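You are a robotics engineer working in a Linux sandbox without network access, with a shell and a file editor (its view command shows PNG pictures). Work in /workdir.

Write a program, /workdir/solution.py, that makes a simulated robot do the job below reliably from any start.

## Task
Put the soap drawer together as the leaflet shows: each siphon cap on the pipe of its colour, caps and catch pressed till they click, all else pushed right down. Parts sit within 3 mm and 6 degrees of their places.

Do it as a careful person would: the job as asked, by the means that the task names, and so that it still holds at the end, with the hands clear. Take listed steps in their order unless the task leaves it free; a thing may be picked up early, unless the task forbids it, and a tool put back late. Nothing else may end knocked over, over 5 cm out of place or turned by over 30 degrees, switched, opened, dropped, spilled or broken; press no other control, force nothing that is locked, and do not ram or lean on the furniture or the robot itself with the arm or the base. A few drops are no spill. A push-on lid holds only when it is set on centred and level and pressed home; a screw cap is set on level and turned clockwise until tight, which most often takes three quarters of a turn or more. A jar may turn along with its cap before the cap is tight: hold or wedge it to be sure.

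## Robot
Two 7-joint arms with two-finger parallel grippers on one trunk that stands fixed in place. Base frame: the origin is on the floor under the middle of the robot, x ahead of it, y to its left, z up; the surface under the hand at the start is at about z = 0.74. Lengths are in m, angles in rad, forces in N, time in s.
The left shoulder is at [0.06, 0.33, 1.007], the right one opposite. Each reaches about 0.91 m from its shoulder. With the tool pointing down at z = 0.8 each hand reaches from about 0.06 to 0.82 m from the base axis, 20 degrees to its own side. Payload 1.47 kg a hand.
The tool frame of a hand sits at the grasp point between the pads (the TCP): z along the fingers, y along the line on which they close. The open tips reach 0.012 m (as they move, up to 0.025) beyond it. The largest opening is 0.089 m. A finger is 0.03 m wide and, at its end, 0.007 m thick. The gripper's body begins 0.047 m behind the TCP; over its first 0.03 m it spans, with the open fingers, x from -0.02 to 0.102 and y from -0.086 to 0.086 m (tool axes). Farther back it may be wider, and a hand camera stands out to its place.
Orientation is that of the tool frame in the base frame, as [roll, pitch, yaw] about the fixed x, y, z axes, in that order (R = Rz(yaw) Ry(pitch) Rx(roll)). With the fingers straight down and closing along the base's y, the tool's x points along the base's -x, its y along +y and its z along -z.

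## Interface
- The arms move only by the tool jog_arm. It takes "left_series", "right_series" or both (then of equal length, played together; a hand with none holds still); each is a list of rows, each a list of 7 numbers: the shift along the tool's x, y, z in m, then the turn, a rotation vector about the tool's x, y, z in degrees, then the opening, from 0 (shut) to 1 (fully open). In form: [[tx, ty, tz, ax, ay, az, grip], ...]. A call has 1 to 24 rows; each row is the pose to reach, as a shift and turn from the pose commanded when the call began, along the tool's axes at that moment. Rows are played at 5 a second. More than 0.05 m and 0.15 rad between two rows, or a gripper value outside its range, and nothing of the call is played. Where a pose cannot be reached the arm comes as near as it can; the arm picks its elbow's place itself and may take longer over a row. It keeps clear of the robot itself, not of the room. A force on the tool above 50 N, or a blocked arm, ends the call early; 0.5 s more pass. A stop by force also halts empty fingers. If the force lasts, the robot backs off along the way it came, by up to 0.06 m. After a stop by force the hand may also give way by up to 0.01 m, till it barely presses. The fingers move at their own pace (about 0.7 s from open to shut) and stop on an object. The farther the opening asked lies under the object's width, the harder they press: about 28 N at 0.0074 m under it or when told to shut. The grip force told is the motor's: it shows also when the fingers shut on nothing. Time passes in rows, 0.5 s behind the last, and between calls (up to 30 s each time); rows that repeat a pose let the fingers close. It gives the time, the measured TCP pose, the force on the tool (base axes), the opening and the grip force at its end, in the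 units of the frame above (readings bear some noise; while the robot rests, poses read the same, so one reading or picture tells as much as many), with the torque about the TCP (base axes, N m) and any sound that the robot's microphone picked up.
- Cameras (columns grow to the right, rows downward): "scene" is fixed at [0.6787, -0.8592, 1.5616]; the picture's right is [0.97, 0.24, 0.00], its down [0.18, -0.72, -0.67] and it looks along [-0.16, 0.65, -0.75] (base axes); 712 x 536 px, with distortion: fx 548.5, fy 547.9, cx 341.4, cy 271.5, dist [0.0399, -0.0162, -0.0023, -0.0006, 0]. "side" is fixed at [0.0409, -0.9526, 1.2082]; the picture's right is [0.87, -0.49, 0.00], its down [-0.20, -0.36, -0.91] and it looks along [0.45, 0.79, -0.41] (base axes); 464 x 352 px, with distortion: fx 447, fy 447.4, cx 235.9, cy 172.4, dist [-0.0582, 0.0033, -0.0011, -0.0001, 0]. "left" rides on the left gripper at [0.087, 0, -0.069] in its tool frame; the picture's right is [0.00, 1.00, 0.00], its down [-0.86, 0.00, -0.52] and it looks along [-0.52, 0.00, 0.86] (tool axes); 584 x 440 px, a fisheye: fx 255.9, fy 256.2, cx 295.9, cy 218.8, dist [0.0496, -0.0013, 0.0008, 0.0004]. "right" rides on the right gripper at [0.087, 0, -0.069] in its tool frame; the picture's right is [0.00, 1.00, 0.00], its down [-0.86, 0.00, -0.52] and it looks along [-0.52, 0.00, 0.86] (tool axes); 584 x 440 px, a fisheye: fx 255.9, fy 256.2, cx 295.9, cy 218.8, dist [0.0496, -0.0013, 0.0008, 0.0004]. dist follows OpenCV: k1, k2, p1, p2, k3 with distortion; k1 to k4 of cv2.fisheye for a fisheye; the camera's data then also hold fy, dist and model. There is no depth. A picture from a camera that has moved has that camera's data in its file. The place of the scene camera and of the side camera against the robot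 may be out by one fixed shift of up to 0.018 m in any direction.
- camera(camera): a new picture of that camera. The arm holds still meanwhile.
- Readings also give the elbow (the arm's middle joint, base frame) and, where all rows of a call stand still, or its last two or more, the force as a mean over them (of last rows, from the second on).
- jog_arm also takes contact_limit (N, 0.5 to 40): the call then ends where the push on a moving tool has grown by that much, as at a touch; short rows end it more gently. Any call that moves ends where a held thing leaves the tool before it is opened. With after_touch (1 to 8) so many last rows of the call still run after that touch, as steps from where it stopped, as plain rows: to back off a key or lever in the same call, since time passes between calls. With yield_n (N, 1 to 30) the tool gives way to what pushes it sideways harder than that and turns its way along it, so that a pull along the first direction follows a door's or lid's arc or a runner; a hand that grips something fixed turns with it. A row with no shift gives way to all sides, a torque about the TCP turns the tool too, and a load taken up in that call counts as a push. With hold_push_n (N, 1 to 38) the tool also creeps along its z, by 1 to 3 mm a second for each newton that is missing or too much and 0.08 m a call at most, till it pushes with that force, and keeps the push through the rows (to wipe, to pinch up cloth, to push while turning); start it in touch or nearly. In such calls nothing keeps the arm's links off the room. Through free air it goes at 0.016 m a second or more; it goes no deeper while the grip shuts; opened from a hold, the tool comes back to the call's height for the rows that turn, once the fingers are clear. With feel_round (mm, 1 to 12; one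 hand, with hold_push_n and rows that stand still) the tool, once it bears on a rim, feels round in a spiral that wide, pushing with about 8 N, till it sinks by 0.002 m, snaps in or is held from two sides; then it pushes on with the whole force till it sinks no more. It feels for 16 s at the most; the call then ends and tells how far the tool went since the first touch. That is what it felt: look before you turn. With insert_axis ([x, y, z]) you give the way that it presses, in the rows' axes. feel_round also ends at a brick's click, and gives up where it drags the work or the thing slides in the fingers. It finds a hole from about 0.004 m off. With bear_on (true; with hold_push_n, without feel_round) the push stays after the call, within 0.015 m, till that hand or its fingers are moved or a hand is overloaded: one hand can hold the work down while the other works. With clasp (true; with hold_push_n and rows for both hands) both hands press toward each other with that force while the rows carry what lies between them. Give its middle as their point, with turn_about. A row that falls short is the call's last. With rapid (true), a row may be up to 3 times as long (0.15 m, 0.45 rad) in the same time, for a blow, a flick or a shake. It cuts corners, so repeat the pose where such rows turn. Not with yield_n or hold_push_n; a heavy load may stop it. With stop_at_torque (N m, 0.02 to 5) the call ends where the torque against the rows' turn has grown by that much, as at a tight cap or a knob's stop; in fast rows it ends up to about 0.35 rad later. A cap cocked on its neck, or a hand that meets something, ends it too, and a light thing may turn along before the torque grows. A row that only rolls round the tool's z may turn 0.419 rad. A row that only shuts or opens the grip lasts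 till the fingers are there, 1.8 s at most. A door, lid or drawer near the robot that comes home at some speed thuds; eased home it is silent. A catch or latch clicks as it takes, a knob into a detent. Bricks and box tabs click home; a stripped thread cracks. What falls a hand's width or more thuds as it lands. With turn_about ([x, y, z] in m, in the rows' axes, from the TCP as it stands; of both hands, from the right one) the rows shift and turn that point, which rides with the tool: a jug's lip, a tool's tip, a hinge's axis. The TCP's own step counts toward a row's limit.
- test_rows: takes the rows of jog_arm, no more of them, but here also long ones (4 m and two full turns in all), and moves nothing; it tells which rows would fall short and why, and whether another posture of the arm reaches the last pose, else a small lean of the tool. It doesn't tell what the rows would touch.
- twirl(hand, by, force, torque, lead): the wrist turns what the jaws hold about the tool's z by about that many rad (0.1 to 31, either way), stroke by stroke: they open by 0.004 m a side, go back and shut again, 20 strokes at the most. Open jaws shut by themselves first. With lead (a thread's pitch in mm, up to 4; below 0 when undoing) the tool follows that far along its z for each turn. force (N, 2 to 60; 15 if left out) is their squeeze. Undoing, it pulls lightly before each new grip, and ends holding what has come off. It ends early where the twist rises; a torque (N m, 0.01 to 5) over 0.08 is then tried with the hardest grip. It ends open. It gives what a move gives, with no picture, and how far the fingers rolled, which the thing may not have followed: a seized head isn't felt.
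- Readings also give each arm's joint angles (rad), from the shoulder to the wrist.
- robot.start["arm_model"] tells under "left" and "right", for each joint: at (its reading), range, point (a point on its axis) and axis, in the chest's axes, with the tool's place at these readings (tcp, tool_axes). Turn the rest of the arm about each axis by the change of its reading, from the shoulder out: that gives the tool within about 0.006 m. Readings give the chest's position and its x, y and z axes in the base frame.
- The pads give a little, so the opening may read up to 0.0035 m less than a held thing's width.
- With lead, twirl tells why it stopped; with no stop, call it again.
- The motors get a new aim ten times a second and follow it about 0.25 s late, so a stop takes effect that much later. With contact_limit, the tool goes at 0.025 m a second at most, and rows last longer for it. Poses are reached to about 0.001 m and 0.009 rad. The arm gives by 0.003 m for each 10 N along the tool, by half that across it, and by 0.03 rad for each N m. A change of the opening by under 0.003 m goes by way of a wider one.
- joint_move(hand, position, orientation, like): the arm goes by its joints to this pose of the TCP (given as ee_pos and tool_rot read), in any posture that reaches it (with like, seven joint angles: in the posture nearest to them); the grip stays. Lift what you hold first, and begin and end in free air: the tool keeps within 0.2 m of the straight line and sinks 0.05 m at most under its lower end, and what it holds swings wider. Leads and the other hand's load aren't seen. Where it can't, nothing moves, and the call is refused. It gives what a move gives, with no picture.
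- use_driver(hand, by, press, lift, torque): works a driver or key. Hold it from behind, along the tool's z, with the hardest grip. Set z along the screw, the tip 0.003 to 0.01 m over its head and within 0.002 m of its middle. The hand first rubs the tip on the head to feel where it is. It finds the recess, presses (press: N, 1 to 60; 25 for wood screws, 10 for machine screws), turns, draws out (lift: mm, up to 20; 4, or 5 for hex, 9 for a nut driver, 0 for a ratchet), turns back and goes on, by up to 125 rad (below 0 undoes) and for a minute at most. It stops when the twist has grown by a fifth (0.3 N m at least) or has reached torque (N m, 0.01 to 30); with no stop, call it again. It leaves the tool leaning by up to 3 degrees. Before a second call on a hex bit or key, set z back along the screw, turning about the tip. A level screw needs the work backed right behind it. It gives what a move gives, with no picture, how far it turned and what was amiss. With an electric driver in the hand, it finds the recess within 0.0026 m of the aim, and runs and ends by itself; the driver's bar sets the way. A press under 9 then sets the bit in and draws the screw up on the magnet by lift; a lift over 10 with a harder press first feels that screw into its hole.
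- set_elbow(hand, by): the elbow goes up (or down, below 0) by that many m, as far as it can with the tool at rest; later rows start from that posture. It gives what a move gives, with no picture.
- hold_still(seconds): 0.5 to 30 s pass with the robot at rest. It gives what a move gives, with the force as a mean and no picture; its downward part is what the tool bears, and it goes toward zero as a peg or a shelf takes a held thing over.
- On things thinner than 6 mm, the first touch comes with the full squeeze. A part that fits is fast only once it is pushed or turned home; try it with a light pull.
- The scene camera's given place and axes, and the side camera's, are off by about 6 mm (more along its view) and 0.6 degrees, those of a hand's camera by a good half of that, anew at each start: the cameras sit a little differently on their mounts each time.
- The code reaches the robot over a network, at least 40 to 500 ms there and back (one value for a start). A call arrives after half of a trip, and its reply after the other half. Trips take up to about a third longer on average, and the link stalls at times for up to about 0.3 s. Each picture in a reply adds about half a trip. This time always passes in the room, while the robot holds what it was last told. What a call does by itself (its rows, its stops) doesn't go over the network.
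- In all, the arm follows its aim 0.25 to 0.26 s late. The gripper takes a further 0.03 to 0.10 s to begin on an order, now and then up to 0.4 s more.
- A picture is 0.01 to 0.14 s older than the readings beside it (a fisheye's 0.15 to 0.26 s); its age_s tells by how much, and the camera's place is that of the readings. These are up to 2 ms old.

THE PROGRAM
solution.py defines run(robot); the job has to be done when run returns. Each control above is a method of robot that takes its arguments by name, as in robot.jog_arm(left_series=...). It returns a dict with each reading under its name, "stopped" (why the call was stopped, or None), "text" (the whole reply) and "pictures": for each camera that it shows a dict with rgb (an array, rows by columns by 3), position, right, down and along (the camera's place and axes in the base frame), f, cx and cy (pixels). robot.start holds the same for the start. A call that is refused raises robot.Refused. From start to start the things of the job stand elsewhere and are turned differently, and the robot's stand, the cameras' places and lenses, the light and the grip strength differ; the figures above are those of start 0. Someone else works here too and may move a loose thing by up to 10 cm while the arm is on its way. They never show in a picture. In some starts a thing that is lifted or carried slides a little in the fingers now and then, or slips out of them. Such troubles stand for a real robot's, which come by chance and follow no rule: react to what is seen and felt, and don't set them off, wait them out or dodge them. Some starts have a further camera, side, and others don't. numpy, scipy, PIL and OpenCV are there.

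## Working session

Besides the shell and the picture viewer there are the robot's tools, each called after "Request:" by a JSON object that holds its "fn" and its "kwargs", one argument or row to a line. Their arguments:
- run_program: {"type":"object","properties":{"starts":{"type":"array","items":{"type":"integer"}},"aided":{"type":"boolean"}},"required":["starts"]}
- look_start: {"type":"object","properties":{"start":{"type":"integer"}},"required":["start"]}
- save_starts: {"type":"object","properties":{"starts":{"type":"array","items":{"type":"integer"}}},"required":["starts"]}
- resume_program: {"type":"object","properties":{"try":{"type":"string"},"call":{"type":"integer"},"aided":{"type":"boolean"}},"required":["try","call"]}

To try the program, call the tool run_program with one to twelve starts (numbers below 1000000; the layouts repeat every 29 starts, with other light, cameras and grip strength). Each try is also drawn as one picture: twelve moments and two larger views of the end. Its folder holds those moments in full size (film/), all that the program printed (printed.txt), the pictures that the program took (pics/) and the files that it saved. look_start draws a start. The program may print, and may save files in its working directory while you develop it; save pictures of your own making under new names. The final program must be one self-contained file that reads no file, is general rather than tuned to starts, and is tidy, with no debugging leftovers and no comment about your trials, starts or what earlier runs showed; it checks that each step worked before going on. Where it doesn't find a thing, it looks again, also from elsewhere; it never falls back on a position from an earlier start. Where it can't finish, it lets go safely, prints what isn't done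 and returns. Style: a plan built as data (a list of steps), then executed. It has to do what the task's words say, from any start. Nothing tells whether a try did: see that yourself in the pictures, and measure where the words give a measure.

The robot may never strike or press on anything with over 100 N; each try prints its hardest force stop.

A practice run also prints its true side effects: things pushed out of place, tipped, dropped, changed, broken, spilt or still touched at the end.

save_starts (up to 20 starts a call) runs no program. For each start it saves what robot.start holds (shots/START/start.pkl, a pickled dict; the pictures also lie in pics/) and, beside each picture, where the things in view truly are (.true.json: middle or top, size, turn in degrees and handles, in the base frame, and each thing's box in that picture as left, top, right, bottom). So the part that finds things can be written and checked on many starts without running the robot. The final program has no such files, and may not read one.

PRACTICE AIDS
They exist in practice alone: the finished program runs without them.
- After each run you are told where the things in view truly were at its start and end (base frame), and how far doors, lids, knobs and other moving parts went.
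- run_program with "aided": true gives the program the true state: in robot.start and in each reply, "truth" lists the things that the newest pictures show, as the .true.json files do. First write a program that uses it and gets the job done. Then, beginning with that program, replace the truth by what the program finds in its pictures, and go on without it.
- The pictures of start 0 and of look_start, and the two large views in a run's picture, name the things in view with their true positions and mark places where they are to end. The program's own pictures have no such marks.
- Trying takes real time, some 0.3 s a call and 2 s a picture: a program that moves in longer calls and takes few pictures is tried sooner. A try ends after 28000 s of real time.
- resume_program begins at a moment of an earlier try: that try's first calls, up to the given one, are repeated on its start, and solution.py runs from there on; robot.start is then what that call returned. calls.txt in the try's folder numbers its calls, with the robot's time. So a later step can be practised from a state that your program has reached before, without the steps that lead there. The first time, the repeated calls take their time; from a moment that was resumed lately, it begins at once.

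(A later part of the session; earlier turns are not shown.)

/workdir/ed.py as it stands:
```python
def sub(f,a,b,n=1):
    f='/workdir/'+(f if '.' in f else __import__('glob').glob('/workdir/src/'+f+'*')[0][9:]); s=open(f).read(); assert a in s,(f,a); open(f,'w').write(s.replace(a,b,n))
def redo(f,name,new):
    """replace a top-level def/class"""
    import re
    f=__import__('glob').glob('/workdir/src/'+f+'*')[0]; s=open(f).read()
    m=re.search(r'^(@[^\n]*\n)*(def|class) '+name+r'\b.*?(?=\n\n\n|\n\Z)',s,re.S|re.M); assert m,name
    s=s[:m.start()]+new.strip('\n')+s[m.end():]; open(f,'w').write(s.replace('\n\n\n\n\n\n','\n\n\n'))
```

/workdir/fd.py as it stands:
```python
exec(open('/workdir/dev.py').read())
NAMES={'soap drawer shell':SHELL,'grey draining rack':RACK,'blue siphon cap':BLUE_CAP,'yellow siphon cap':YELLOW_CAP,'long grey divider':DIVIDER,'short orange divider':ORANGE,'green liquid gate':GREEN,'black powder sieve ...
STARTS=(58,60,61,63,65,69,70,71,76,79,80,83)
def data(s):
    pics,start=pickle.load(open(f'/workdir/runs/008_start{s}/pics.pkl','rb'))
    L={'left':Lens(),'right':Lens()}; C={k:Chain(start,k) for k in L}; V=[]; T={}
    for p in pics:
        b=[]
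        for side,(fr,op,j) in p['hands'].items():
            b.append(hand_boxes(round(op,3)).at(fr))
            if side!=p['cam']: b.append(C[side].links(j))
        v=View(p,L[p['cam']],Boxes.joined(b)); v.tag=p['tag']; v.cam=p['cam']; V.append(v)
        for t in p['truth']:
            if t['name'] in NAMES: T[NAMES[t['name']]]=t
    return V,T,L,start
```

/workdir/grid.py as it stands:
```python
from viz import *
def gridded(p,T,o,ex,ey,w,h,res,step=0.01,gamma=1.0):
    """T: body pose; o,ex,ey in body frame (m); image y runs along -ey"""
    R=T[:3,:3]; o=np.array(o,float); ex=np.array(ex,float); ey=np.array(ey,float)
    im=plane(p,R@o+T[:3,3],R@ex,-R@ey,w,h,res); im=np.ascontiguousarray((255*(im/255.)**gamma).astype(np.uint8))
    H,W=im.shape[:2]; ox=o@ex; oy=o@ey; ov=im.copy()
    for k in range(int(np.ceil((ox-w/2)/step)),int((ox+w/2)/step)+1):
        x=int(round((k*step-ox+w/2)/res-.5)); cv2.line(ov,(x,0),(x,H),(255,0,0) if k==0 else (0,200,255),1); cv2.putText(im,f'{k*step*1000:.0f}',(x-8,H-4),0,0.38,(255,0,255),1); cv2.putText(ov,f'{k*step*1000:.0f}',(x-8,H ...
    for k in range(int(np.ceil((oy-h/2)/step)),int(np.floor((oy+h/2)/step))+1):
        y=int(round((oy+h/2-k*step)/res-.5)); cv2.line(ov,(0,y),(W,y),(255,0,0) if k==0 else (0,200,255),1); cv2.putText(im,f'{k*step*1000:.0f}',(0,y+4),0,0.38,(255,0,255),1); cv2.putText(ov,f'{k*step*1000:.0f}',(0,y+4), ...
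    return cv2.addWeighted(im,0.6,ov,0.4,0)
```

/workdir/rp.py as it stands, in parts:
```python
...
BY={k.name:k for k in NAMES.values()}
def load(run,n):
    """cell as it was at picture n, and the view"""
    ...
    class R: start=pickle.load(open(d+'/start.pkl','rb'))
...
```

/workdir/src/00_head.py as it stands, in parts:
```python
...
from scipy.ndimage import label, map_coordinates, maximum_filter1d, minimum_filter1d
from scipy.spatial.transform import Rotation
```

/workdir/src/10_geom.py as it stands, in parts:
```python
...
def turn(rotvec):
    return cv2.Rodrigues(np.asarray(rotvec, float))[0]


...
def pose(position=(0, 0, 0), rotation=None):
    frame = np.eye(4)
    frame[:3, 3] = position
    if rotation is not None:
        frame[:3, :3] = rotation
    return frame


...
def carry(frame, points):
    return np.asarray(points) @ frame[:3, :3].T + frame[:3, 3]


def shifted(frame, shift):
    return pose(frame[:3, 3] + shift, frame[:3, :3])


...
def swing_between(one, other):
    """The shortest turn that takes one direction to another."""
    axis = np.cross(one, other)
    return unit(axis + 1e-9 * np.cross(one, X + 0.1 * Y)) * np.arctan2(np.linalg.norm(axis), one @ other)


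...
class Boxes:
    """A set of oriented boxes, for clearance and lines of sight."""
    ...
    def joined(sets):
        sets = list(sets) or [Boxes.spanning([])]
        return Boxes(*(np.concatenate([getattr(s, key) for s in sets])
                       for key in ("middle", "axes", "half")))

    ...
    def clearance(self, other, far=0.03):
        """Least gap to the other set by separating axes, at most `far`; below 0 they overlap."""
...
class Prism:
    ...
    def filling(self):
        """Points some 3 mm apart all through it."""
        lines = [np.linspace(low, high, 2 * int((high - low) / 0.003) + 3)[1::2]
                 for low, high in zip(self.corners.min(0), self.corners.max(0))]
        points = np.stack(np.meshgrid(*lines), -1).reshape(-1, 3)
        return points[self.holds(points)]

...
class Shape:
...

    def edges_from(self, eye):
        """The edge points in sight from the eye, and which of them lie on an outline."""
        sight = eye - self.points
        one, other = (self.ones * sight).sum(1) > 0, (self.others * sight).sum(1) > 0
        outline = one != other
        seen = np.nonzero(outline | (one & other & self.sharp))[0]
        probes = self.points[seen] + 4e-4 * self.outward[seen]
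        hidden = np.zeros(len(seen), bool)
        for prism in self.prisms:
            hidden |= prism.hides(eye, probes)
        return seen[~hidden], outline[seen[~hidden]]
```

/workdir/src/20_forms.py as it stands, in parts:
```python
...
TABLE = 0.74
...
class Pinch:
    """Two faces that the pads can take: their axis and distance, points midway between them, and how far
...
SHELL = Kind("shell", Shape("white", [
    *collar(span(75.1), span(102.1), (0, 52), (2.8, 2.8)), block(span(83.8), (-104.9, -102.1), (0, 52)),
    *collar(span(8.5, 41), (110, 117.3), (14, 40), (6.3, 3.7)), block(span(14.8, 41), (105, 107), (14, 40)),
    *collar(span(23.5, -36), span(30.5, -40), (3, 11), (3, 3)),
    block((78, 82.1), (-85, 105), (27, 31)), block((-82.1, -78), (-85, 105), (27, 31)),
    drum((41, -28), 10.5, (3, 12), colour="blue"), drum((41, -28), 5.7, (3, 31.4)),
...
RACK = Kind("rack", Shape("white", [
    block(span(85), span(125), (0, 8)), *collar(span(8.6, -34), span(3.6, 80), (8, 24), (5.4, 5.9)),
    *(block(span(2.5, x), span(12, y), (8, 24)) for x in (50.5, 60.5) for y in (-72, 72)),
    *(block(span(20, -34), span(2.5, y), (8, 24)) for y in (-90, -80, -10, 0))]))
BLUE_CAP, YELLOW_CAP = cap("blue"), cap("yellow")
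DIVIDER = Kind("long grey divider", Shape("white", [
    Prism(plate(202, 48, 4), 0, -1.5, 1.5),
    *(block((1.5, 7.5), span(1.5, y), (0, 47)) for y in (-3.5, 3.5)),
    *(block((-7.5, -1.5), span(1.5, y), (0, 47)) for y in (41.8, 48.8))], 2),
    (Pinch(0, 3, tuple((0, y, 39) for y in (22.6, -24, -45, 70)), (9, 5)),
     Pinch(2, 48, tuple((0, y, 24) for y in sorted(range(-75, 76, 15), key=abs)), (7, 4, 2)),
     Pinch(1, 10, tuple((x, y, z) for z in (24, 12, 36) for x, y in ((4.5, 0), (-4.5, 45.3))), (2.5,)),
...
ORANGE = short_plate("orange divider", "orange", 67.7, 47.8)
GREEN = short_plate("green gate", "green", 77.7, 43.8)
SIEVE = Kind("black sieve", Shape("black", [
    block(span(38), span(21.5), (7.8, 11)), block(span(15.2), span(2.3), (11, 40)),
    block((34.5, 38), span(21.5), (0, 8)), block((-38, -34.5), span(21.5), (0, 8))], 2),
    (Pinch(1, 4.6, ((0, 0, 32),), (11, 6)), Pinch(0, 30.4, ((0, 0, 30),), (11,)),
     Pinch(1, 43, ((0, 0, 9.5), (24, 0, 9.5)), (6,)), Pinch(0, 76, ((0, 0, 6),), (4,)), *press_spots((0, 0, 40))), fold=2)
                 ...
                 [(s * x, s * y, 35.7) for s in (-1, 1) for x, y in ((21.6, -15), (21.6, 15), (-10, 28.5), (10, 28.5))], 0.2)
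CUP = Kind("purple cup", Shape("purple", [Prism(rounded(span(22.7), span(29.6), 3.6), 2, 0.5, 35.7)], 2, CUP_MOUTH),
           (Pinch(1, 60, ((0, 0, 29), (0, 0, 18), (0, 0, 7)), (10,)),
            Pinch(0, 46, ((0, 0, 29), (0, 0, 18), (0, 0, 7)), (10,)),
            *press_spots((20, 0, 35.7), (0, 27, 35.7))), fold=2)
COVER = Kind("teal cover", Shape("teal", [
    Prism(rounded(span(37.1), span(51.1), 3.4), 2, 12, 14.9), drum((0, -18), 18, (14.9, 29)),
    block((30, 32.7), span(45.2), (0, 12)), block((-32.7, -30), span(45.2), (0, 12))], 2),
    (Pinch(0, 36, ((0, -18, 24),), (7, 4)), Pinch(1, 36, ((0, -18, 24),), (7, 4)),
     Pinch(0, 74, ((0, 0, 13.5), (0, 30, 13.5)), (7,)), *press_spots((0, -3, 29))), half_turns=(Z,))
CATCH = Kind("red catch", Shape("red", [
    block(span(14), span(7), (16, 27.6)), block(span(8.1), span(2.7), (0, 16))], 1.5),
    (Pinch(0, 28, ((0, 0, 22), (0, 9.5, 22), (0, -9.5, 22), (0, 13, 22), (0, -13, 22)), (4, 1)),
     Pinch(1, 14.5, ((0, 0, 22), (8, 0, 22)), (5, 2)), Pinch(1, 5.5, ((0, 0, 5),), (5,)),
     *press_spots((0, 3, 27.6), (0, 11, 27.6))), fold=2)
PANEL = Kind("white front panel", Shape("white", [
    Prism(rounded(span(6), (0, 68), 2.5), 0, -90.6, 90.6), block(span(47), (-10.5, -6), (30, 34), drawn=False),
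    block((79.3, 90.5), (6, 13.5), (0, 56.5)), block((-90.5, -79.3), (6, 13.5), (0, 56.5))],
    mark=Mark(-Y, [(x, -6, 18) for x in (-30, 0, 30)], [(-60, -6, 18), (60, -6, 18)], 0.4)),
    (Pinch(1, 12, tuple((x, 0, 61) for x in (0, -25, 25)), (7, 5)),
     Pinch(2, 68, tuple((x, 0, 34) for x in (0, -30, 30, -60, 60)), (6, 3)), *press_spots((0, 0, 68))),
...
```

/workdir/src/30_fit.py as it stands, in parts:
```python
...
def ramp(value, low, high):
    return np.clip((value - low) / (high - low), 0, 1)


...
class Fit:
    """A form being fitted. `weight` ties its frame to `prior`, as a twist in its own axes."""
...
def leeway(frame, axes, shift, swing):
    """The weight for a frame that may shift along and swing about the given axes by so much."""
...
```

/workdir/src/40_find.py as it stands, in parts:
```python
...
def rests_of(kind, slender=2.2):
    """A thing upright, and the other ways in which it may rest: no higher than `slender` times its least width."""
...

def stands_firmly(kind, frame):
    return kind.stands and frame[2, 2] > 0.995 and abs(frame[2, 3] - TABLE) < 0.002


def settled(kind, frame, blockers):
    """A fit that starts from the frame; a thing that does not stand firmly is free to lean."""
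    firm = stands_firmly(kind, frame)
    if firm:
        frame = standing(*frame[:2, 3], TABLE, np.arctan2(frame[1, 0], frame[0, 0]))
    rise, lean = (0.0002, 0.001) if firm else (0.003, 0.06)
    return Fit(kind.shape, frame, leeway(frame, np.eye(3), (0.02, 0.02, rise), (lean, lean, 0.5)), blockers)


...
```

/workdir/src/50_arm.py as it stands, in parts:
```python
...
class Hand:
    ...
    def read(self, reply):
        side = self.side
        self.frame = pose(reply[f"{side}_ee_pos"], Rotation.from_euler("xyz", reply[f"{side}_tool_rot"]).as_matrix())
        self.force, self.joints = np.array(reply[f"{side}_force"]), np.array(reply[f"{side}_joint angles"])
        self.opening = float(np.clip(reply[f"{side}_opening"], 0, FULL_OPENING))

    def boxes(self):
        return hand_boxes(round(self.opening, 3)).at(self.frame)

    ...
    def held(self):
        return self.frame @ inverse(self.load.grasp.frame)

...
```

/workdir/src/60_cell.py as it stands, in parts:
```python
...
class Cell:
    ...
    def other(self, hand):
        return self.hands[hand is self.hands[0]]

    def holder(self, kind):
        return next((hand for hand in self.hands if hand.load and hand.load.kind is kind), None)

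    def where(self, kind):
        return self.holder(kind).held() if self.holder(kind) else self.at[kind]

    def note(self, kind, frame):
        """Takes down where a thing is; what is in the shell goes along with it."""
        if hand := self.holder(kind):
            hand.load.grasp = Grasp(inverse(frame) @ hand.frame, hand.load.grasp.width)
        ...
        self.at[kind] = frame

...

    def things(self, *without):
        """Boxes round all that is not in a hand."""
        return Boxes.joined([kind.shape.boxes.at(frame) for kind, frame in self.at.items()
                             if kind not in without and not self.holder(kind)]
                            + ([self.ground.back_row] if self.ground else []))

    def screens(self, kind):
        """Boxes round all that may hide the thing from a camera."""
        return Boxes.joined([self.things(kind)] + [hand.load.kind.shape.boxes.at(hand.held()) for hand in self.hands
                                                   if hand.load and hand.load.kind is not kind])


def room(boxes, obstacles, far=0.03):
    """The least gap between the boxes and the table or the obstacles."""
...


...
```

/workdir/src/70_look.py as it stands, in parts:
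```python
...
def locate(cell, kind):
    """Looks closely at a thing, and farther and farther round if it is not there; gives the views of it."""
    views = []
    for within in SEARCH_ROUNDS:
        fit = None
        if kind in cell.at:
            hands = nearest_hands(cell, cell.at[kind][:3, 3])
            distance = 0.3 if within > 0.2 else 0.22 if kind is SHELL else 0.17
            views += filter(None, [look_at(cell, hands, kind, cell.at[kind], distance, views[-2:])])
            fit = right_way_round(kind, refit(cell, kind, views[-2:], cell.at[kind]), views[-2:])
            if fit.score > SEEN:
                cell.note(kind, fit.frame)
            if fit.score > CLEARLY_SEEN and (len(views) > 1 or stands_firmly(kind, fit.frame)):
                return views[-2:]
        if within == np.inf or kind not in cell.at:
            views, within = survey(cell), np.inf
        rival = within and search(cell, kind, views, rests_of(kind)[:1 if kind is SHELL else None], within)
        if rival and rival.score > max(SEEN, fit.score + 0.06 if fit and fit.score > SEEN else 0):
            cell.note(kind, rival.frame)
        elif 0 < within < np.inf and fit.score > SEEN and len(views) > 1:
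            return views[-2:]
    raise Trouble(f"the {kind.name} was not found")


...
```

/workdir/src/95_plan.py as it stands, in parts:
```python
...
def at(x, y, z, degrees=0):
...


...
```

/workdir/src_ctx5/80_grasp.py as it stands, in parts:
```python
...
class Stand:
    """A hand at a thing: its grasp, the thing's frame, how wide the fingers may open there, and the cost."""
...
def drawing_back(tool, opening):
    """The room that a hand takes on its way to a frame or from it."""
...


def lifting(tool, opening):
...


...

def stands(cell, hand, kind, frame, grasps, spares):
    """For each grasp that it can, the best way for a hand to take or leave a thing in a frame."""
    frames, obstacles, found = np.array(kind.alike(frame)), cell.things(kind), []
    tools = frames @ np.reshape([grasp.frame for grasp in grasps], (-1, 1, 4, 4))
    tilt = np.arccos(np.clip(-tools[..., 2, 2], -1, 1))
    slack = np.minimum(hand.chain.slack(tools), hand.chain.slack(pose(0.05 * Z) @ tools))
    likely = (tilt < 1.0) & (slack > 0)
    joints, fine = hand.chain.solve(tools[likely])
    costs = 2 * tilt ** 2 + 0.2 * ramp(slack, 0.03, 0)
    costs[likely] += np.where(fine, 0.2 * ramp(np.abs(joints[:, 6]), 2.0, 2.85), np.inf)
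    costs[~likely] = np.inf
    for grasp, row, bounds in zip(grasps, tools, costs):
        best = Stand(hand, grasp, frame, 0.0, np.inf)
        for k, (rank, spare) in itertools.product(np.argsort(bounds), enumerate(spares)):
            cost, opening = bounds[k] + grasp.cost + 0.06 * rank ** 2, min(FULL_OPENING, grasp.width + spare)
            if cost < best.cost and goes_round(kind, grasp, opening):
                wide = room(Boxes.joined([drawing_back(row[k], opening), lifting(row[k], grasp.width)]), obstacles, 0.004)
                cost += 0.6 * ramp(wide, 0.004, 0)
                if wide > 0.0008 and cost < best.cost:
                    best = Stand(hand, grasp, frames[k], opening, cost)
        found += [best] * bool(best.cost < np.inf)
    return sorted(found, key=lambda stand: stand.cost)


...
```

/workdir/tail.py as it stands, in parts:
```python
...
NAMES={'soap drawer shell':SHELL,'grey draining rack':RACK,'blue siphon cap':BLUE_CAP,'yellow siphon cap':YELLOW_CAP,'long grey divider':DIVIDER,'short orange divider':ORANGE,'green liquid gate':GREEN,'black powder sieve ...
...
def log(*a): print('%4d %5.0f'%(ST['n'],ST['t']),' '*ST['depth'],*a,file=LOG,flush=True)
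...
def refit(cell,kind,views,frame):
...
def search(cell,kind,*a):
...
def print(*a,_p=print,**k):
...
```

View /workdir/v/a.png

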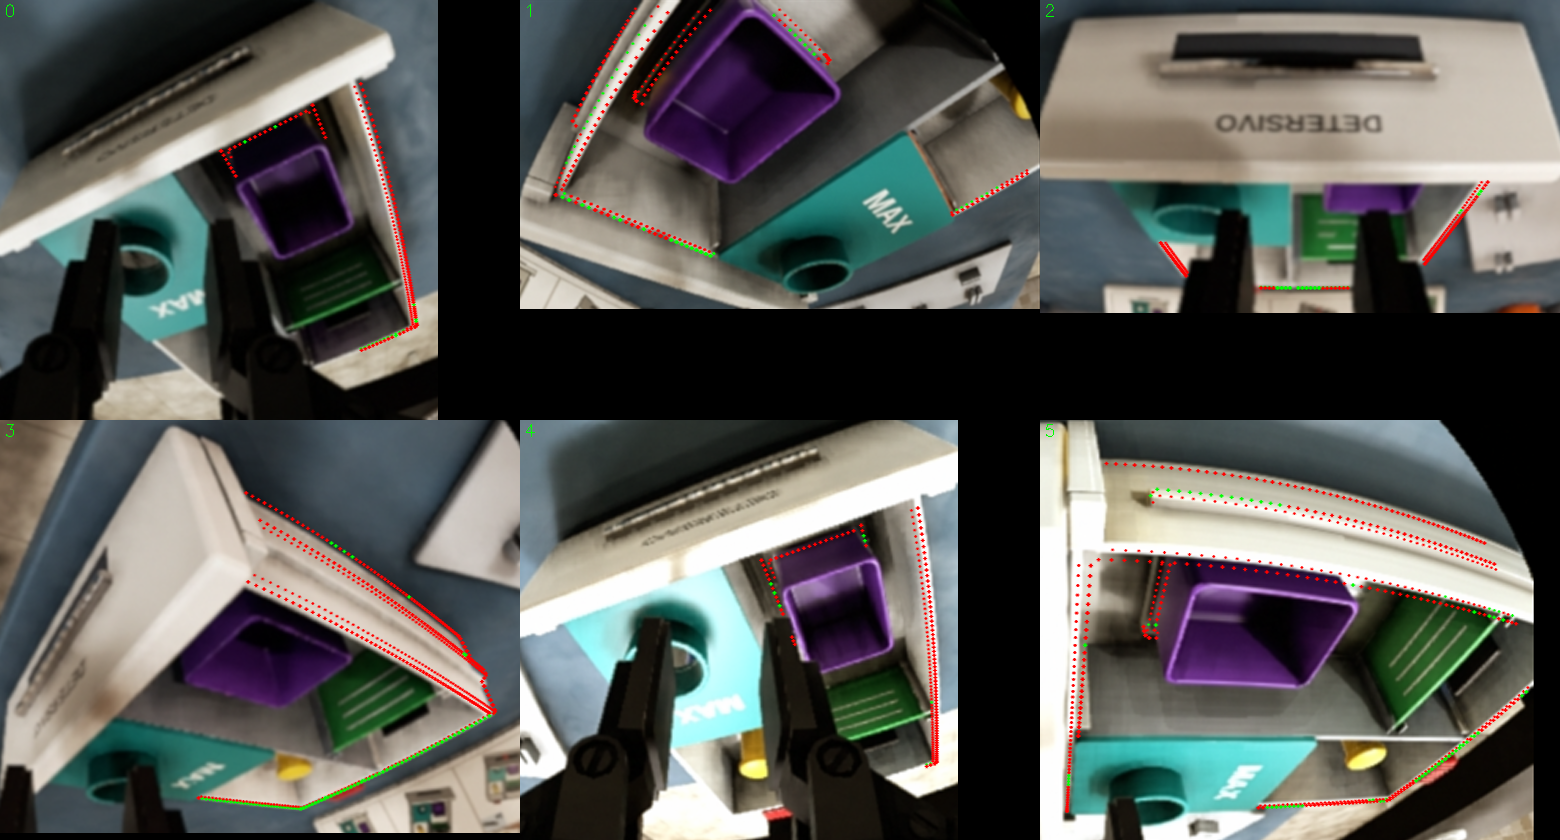

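```bash
cd /workdir && cp -r src src_ctx6
python - <<'E'
exec(open('ed.py').read())
sub('00','from scipy.spatial.transform','from scipy.spatial import ConvexHull\nfrom scipy.spatial.transform')
sub('10','''    def edges_from(self, eye):''','''    @functools.cached_property
    def footings(self):
        """The planes (outward normal, offset) on which it can rest without help."""
        planes, centre = np.unique(ConvexHull(self.corners).equations.round(6), axis=0), self.filling.mean(0)
        feet = centre - (planes[:, :3] @ centre + planes[:, 3])[:, None] * planes[:, :3]
        return planes[(feet @ planes[:, :3].T + planes[:, 3]).max(1) < 1e-5] * [1, 1, 1, -1]

    def edges_from(self, eye):''')
redo('40','stands_firmly','''
def set_firmly(shape, frame, blockers):
    """The frame set square on the table, if the thing nearly stands so or has nothing else to lean on; or None."""
    *down, offset = shape.footings[(shape.footings[:, :3] @ frame[2, :3]).argmin()]
    swing = swing_between(frame[:3, :3] @ down, -Z)
    rotation = turn(swing) @ frame[:3, :3]
    firm = pose(carry(frame, shape.middle) - rotation @ shape.middle, rotation)
    drop = firm[2, 3] - TABLE - offset
    alone = shape.boxes.at(frame).clearance(blockers, 0.004) >= 0.004
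    tolerance = (0.2, 0.006) if alone else (0.1, 0.002) if frame[2, 2] > 0.9 else (0, 0)
    return shifted(firm, -drop * Z) if np.linalg.norm(swing) < tolerance[0] and abs(drop) < tolerance[1] else None
''')
redo('40','settled','''
def settled(kind, frame, blockers):
    """A fit that starts from the frame; a thing that does not rest firmly on the table is free to lean."""
    firm = set_firmly(kind.shape, frame, blockers)
    frame, rise, lean = (frame, 0.003, 0.06) if firm is None else (firm, 0.00003, 0.0003)
    return Fit(kind.shape, frame, leeway(frame, np.eye(3), (0.02, 0.02, rise), (lean, lean, 0.5)), blockers)
''')
E
cat > q9.py <<'E'
exec(open('rp.py').read())
for k in NAMES.values(): print(k.name,len(k.shape.footings),np.round(k.shape.footings[:8]*[1,1,1,1000],2).tolist())
E
python q9.py; cat dev.py | head -30
```

```text
shell 8 [[-1.0, 0.01, -0.0, 82.96], [-0.99, 0.03, -0.15, 79.9], [-0.15, 0.99, -0.03, 115.31], [0.0, -1.0, 0.0, 104.9], [-0.0, -0.0, -1.0, 0.0], [0.0, 0.0, 1.0, 52.0], [0.99, 0.03, -0.15, 79.9], [1.0, 0.01, -0.0, 82.96]]
rack 6 [[-1.0, -0.0, -0.0, 85.0], [0.0, -1.0, -0.0, 125.0], [-0.0, -0.0, -1.0, -0.0], [0.0, 0.0, 1.0, 24.0], [0.0, 1.0, 0.0, 125.0], [1.0, 0.0, 0.0, 85.0]]
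blue cap 26 [[-0.99, -0.13, -0.07, 9.89], [-0.99, 0.13, -0.07, 9.89], [-0.92, -0.38, -0.07, 9.89], [-0.92, 0.38, -0.07, 9.89], [-0.79, -0.61, -0.07, 9.89], [-0.79, 0.61, -0.07, 9.89], [-0.61, -0.79, -0.07, 9.89], [-0.61, 0.79, -0.07, 9.89]]
yellow cap 26 [[-0.99, -0.13, -0.07, 9.89], [-0.99, 0.13, -0.07, 9.89], [-0.92, -0.38, -0.07, 9.89], [-0.92, 0.38, -0.07, 9.89], [-0.79, -0.61, -0.07, 9.89], [-0.79, 0.61, -0.07, 9.89], [-0.61, -0.79, -0.07, 9.89], [-0.61, 0.79, -0.07, 9.89]]
long grey divider 8 [[-1.0, -0.04, 0.0, 5.78], [-0.16, 0.0, 0.99, 47.59], [-0.0, -1.0, 0.0, 101.0], [0.0, 0.0, -1.0, -0.0], [-0.0, 0.0, 1.0, 48.0], [-0.0, 1.0, -0.0, 101.0], [0.16, -0.0, 0.99, 47.59], [1.0, -0.0, -0.0, 7.5]]
orange divider 6 [[-1.0, 0.0, 0.0, 1.5], [-0.0, -1.0, -0.0, 33.85], [0.0, -0.0, -1.0, -0.0], [0.0, 0.0, 1.0, 47.8], [0.0, 1.0, 0.0, 33.85], [1.0, -0.0, -0.0, 1.5]]
green gate 6 [[-1.0, 0.0, 0.0, 1.5], [-0.0, -1.0, -0.0, 38.85], [0.0, -0.0, -1.0, -0.0], [0.0, 0.0, 1.0, 43.8], [0.0, 1.0, 0.0, 38.85], [1.0, -0.0, -0.0, 1.5]]
black sieve 6 [[-0.79, -0.0, 0.62, 36.67], [0.0, -0.83, 0.55, 24.0], [0.0, -0.0, -1.0, 0.0], [0.0, 0.0, 1.0, 40.0], [0.0, 0.83, 0.55, 24.0], [0.79, -0.0, 0.62, 36.67]]
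purple cup 6 [[-1.0, -0.0, -0.0, 22.7], [-0.0, -1.0, -0.0, 29.6], [0.0, 0.0, -1.0, -0.5], [-0.0, 0.0, 1.0, 35.7], [-0.0, 1.0, -0.0, 29.6], [1.0, 0.0, 0.0, 22.7]]
teal cover 8 [[-1.0, -0.0, -0.0, 37.1], [-0.94, 0.0, -0.34, 30.7], [-0.0, -1.0, 0.0, 51.1], [-0.0, -0.0, -1.0, -0.0], [0.0, 0.0, 1.0, 29.0], [0.0, 1.0, 0.0, 51.1], [0.94, 0.0, -0.34, 30.7], [1.0, -0.0, -0.0, 37.1]]
red catch 8 [[-1.0, -0.0, -0.0, 14.0], [-0.94, -0.0, -0.35, 7.6], [0.0, -1.0, 0.0, 7.0], [-0.0, -0.0, -1.0, 0.0], [0.0, 0.0, 1.0, 27.6], [0.0, 1.0, 0.0, 7.0], [0.94, -0.0, -0.35, 7.6], [1.0, 0.0, 0.0, 14.0]]
white front panel 7 [[-1.0, 0.0, -0.0, 90.6], [0.0, -1.0, -0.0, 10.5], [0.0, -0.99, 0.14, 15.2], [-0.0, -0.0, -1.0, 0.0], [-0.0, -0.0, 1.0, 68.0], [0.0, 1.0, 0.0, 13.5], [1.0, -0.0, -0.0, 90.6]]
import glob, pickle, json, time
for _f in sorted(glob.glob('/workdir/src/[0-9]*.py')): exec(compile(open(_f).read(),_f,'exec'))
from viz import sheet, project, plane, facing
from grid import gridded
np.set_printoptions(precision=3,suppress=True,linewidth=170)
CAMT=pose([0.087,0,-0.069],np.c_[[0,1,0],[-0.8559,0,-0.5171],[-0.5171,0,0.8559]])
def corrected(p,v):
    q=dict(p); F=v.frame; q.update(position=F[:3,3],right=F[:3,0],down=F[:3,1],along=F[:3,2]); return q
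def overlay(v,items,scale=3,pad=15,size=None,dots=True):
    pts=np.concatenate([v.pixels(carry(f,s.corners)) for s,f in items[:1]])
    lo=np.maximum(pts.min(0)-pad,0).astype(int); hi=np.minimum(pts.max(0)+pad,v.rgb.shape[1::-1]).astype(int)
    if (hi-lo).min()<4: return np.zeros((10,10,3),np.uint8)
    if size: scale=min(size[0]/(hi-lo)[0],size[1]/(hi-lo)[1])
    M=np.array([[scale,0,-lo[0]*scale],[0,scale,-lo[1]*scale]],float)
    im=cv2.warpAffine((v.rgb*255).astype(np.uint8),M,tuple(((hi-lo)*scale).astype(int).tolist()),flags=cv2.INTER_CUBIC)
    for s,f in items:
        eye=v.frame[:3,3]; idx,o=s.edges_from(carry(inverse(f),eye)); P=carry(f,s.points[idx]); h=v.blockers.hide(eye,P)
        for u,oo,hh in zip((v.pixels(P)-lo)*scale,o,h):
            if not hh: cv2.circle(im,(int(u[0]*16),int(u[1]*16)),14,(0,255,0) if oo else (255,0,255),-1,cv2.LINE_AA,4)
    return im
def paramfit(make,p0,free,fits,views,which=0,its=4,reach=2):
    """offline: fit dimensions; make(dict)->Shape. Uses faces' displacement."""
    p=dict(p0)
    for it in range(its):
        sh=make(p); 
        for f in [fits[which]]: f.shape=sh
        sets=[e for k,e in adjust(fits,views,(reach,)) if k==which]; F=fits[which].frame
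        # displacement of edge points per parameter
        def owner(s):
            A=np.array([e[0] for q in s.prisms if q.drawn for e in q.edges]); B=np.array([e[1] for q in s.prisms if q.drawn for e in q.edges]); return A,B
```

```bash
cd /workdir && python - <<'E'
exec(open('ed.py').read())
sub('20','3.6), 2, 0.5, 35.7)','3.6), 2, 0, 35.7)')
sub('40','(firm, 0.00003, 0.0003)','(firm, *FIRM)')
sub('40','def set_firmly','FIRM = 0.0002, 0.001\n\n\ndef set_firmly')
sub('70','(len(views) > 1 or stands_firmly(kind, fit.frame))','(len(views) > 1 or set_firmly(kind.shape, fit.frame, fit.blockers) is not None)')
E
cat > t9.py <<'E'
# replay logged refits; compare variants by error against truth
exec(open('/workdir/rp.py').read())
import re,collections
def cases(runs,pat='refit'):
    for run in runs:
        for line in open(f'runs/{run}/log.txt'):
            m=re.search(r'refit (.*?) ((?:[lr]\d+,?)+) (\d\.\d\d) .*err \[(.*)\]',line)
            if m and np.abs(np.array(m[4].split(),float)).max()<12: yield run,BY[m[1]],[int(t[1:]) for t in m[2].split(',')],float(m[3])
def case(run,kind,ns):
    L=[load(run,n) for n in ns]; c=L[int(np.argmax(ns))][0]; V=[v for _,v in L]
    for v in V: v.lens=c.hands[v.tag[0]=='r'].lens
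    return c,V
if __name__=='__main__':
  runs=sorted(d.split('/')[1] for d in glob.glob('runs/014_*'))[int(sys.argv[1])::2]; R=collections.defaultdict(list)
  for i,(run,kind,ns,sc) in enumerate(cases(runs)):
    if kind is SHELL and i%4: continue
    c,V=case(run,kind,ns)
    if kind not in c.truth or kind not in c.at or c.holder(kind): continue
    if set_firmly(kind.shape,c.at[kind],c.screens(kind)) is None: continue
    row=[sc]
    for FIRM in ((0.0002,0.001),(0.00002,0.0002)):
        f=refit(c,kind,V,c.at[kind]); e=1000*(carry(f.frame,kind.shape.middle)-c.truth[kind]['centre']); row+=[f.score,np.hypot(*e[:2]),e[2]]
    R[kind.name,min(2,len(ns))].append(row)
  pickle.dump(dict(R),open(f'r{sys.argv[1]}.pkl','wb'))
E
(OMP_NUM_THREADS=1 python t9.py 0 & OMP_NUM_THREADS=1 python t9.py 1; wait); python - <<'E'
import pickle,numpy as np
A,B=[pickle.load(open(f'/workdir/r{i}.pkl','rb')) for i in (0,1)]
for k in sorted(set(A)|set(B)):
    r=np.array(A.get(k,[])+B.get(k,[])); print('%-22s%d n%3d old %.2f | loose %.2f min %.2f xy %.2f max %.1f z %.2f | tight %.2f min %.2f xy %.2f max %.1f z %.2f'%(*k,len(r),r[:,0].mean(),*[x for o in (1,4) for x in (r[:,o].mean(),r[:,o].min(),np.sqrt((r[:,o+1]**2).mean()),r[:,o+1].max(),np.sqrt((r[:,o+2]**2).mean()))]))
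E
```

```text
black sieve           1 n 27 old 0.52 | loose 0.52 min 0.38 xy 1.35 max 2.9 z 0.03 | tight 0.52 min 0.38 xy 1.36 max 3.0 z 0.00
black sieve           2 n 11 old 0.48 | loose 0.48 min 0.38 xy 0.87 max 1.8 z 0.07 | tight 0.47 min 0.37 xy 0.88 max 1.8 z 0.00
blue cap              1 n 22 old 0.52 | loose 0.53 min 0.42 xy 1.59 max 3.8 z 0.20 | tight 0.53 min 0.41 xy 1.59 max 3.8 z 0.20
blue cap              2 n 11 old 0.43 | loose 0.43 min 0.34 xy 1.28 max 2.6 z 0.23 | tight 0.43 min 0.34 xy 1.25 max 2.3 z 0.20
long grey divider     1 n 25 old 0.78 | loose 0.68 min 0.44 xy 1.26 max 2.3 z 0.48 | tight 0.67 min 0.44 xy 1.26 max 2.5 z 0.50
long grey divider     2 n 27 old 0.59 | loose 0.51 min 0.02 xy 7.32 max 37.5 z 0.43 | tight 0.50 min 0.02 xy 7.32 max 37.6 z 0.50
orange divider        1 n  1 old 0.71 | loose 0.40 min 0.40 xy 15.14 max 15.1 z 8.10 | tight 0.41 min 0.41 xy 15.61 max 15.6 z 8.10
purple cup            1 n 32 old 0.56 | loose 0.55 min 0.37 xy 1.75 max 4.9 z 0.16 | tight 0.56 min 0.37 xy 1.75 max 4.6 z 0.15
purple cup            2 n 12 old 0.54 | loose 0.52 min 0.38 xy 1.23 max 2.3 z 0.20 | tight 0.52 min 0.38 xy 1.12 max 1.9 z 0.15
red catch             1 n 25 old 0.61 | loose 0.56 min 0.45 xy 1.35 max 3.1 z 0.12 | tight 0.56 min 0.45 xy 1.35 max 3.1 z 0.11
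red catch             2 n 23 old 0.52 | loose 0.48 min 0.35 xy 1.17 max 1.9 z 0.10 | tight 0.47 min 0.34 xy 1.18 max 2.0 z 0.10
shell                 1 n 12 old 0.62 | loose 0.62 min 0.55 xy 1.00 max 1.4 z 0.11 | tight 0.61 min 0.54 xy 1.00 max 1.4 z 0.00
shell                 2 n 62 old 0.56 | loose 0.56 min 0.38 xy 1.29 max 4.2 z 0.41 | tight 0.51 min 0.33 xy 1.28 max 4.3 z 0.00
teal cover            1 n 20 old 0.62 | loose 0.61 min 0.41 xy 1.32 max 3.2 z 0.43 | tight 0.59 min 0.41 xy 1.32 max 3.2 z 0.50
teal cover            2 n 10 old 0.55 | loose 0.55 min 0.46 xy 0.80 max 1.3 z 0.46 | tight 0.51 min 0.42 xy 0.84 max 1.2 z 0.50
white front panel     1 n 22 old 0.57 | loose 0.57 min 0.18 xy 1.98 max 4.3 z 0.37 | tight 0.57 min 0.18 xy 1.98 max 4.2 z 0.37
white front panel     2 n 23 old 0.48 | loose 0.46 min 0.25 xy 1.46 max 2.8 z 0.70 | tight 0.44 min 0.25 xy 1.54 max 3.0 z 0.72
yellow cap            1 n 25 old 0.52 | loose 0.51 min 0.21 xy 1.34 max 2.3 z 0.20 | tight 0.51 min 0.21 xy 1.35 max 2.3 z 0.20
yellow cap            2 n 17 old 0.45 | loose 0.43 min 0.28 xy 1.08 max 2.3 z 0.22 | tight 0.43 min 0.29 xy 1.09 max 2.3 z 0.20
```

```bash
cd /workdir && python - <<'E'
exec(open('ed.py').read())
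sub('40','(firm, *FIRM)','(firm, 0.0002, 0.001)')
sub('40','FIRM = 0.0002, 0.001\n\n\n','')
sub('20','Pinch(2, 48, tuple((0, y, 24) for y in sorted(range(-75, 76, 15), key=abs)), (7, 4, 2))','Pinch(2, 48, tuple((0, y, 24) for y in sorted(range(-80, 81, 20), key=abs)), (9, 6, 4.5, 3, 2))')
sub('20','Pinch(1, 5.5, ((0, 0, 5),), (5,))','Pinch(1, 5.5, ((0, 0, 5), (0, 0, -5)), (5,))')
sub('80','''                wide = room(Boxes.joined([drawing_back(row[k], opening), lifting(row[k], grasp.width)]), obstacles, 0.004)
                cost += 0.6 * ramp(wide, 0.004, 0)
                if wide > 0.0008 and cost < best.cost:
                    best = Stand(hand, grasp, frames[k], opening, cost)
''','''                cost += crampedness(Boxes.joined([drawing_back(row[k], opening), lifting(row[k], grasp.width)]), obstacles)
                if cost < best.cost:
                    best = Stand(hand, grasp, frames[k], opening, cost)
''')
sub('80','def stands(cell','''def crampedness(boxes, obstacles):
    """What it costs that a hand has little room beside it; below it, little is enough."""
    wide = room(boxes, obstacles, 0.004)
    if wide < 0.0008:
        return np.inf
    return wide < 0.004 and 0.6 * ramp(max(wide, room(boxes.at(pose(0.003 * Z)), obstacles, 0.004)), 0.004, 0)


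def stands(cell''')
# back row is an obstacle, but neither a screen nor a prop
sub('60','''    def things(self, *without):
        """Boxes round all that is not in a hand."""
        return Boxes.joined([kind.shape.boxes.at(frame) for kind, frame in self.at.items()
                             if kind not in without and not self.holder(kind)]
                            + ([self.ground.back_row] if self.ground else []))

    def screens(self, kind):
        """Boxes round all that may hide the thing from a camera."""
        return Boxes.joined([self.things(kind)] + [hand.load.kind.shape.boxes.at(hand.held()) for hand in self.hands
                                                   if hand.load and hand.load.kind is not kind])
''','''    def things(self, *without):
        """Boxes round all that is not in a hand."""
        return Boxes.joined([kind.shape.boxes.at(frame) for kind, frame in self.at.items()
                             if kind not in without and not self.holder(kind)]
                            + ([self.ground.back_row] if self.ground else []))

    def screens(self, kind):
        """Boxes round the others, which may hide the thing from a camera or prop it up."""
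        return Boxes.joined([other.shape.boxes.at(self.where(other)) for other in self.at if other is not kind])
''')
E
cat > t5.py <<'E'
# replay take_stock's searches on all dumped runs
exec(open('/workdir/rp.py').read())
def stock(run):
    L=[load(run,n) for n in range(1,18)]; c=L[16][0]; V=[v for _,v in L[:8]]; T={}
    for cc,_ in L[:16]: T.update(cc.truth)
    for (cc,v) in L[:8]: v.lens=c.hands[v.tag[0]=='r'].lens
    c.all=dict(c.at); c.at={SHELL:c.at[SHELL]}; return c,V,T
if __name__=='__main__':
  for run in sys.argv[1:]:
    c,V,T=stock(run); out=[]; t0=time.time()
    for kind in (RACK, PANEL, BLUE_CAP, YELLOW_CAP, SIEVE, CUP, COVER, CATCH, ORANGE, GREEN, DIVIDER):
        t1=time.time(); fit=search(c,kind,V,rests_of(kind)[:None if kind in (CATCH, DIVIDER) else 1])
        if fit is None: out.append(kind.name+' NONE'); continue
        c.note(kind,fit.frame); e=np.linalg.norm(carry(fit.frame,kind.shape.middle)-T[kind]['centre'])*1000 if kind in T else -1
        if e>5 or fit.score<0.3 or kind.shape.colour=='white': out.append('%s %.2f e%.0f'%(kind.name.split()[-1],fit.score,e))
    print(run,'%.0fs(%.0f)'%(time.time()-t0,time.time()-t1),' | '.join(out),'tilt %.0f/%s'%(np.degrees(np.arccos(fit.frame[2,2])),T[DIVIDER].get('tilt')),flush=True)
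E
cat > par.sh <<'E'
#!/bin/bash
# par.sh script args... : two processes
s=$1; shift; a=(); b=(); i=0; for x in "$@"; do if ((i%2)); then b+=($x); else a+=($x); fi; ((i++)); done
export OMP_NUM_THREADS=1 OPENBLAS_NUM_THREADS=1
python $s "${a[@]}" > /tmp/pa.txt 2>&1 & python $s "${b[@]}" > /tmp/pb.txt 2>&1; wait; cat /tmp/pa.txt /tmp/pb.txt | cut -c1-220
E
chmod +x par.sh; ./par.sh t5.py $(ls runs | grep -E '^01[124]_' | grep -v start170)
```

```text
Still running in the background as job /tmp/bash_jobs.1000/41c73e9b1016 (pid 7321).
```

```bash
cat /tmp/bash_jobs.1000/41c73e9b1016/stdout
```

```text
011_start103 50s(11) rack 0.37 e2 | panel 0.53 e0 | divider 0.22 e37 | gate 0.51 e6 | divider 0.46 e3 tilt 96/102
011_start87 59s(12) rack 0.37 e1 | panel 0.50 e2 | divider 0.43 e2 tilt 95/90
012_start118 52s(11) rack 0.43 e4 | panel 0.51 e1 | cup 0.42 e6 | divider 0.36 e11 | divider 0.47 e3 tilt 90/90
012_start123 56s(10) rack 0.43 e2 | panel 0.58 e1 | divider 0.38 e3 tilt 87/90
012_start128 52s(12) rack 0.41 e1 | panel 0.68 e0 | divider 0.57 e2 tilt 75/79
012_start137 55s(10) rack 0.36 e3 | panel 0.73 e2 | divider 0.49 e5 | divider 0.45 e2 tilt 90/90
014_start147 50s(11) rack 0.41 e1 | panel 0.70 e2 | divider 0.51 e2 tilt 90/90
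014_start150 48s(8) rack 0.41 e2 | panel 0.61 e1 | divider 0.57 e1 tilt 90/90
014_start156 53s(13) rack 0.34 e1 | panel 0.63 e1 | divider 0.47 e5 | divider 0.50 e4 tilt 94/104
014_start160 52s(10) rack 0.43 e2 | panel 0.60 e2 | divider 0.52 e3 tilt 90/90
014_start163 47s(8) rack 0.35 e1 | panel 0.54 e1 | divider 0.29 e350 tilt 0/17
014_start173 49s(14) rack 0.34 e2 | panel 0.68 e1 | divider 0.36 e9 | divider 0.49 e3 tilt 89/90
011_start109 51s(12) rack 0.31 e0 | panel 0.50 e2 | gate 0.38 e7 | divider 0.34 e3 tilt 3/0
011_start95 56s(13) rack 0.41 e2 | panel 0.45 e3 | divider 0.58 e8 | divider 0.45 e3 tilt 90/90
012_start119 54s(11) rack 0.36 e0 | panel 0.75 e1 | divider 0.29 e119 tilt 4/90
012_start127 54s(10) rack 0.33 e1 | panel 0.53 e3 | cover 0.49 e5 | divider 0.47 e4 tilt 92/104
012_start134 50s(11) rack 0.37 e2 | panel 0.65 e0 | divider 0.36 e7 | divider 0.49 e2 tilt 13/17
012_start141 54s(11) rack 0.37 e3 | panel 0.70 e2 | divider 0.49 e4 tilt 90/90
014_start148 51s(12) rack 0.30 e2 | panel 0.44 e2 | divider 0.28 e90 tilt 2/90
014_start152 49s(9) rack 0.41 e3 | panel 0.65 e2 | divider 0.34 e4 tilt 89/90
014_start157 48s(10) rack 0.45 e2 | panel 0.60 e2 | divider 0.39 e5 tilt 75/79
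014_start162 50s(11) rack 0.26 e2 | panel 0.35 e2 | cap 0.29 e3 | cap 0.39 e5 | divider 0.29 e3 tilt 90/90
014_start166 51s(9) rack 0.39 e1 | panel 0.81 e1 | divider 0.54 e2 tilt 90/90
```

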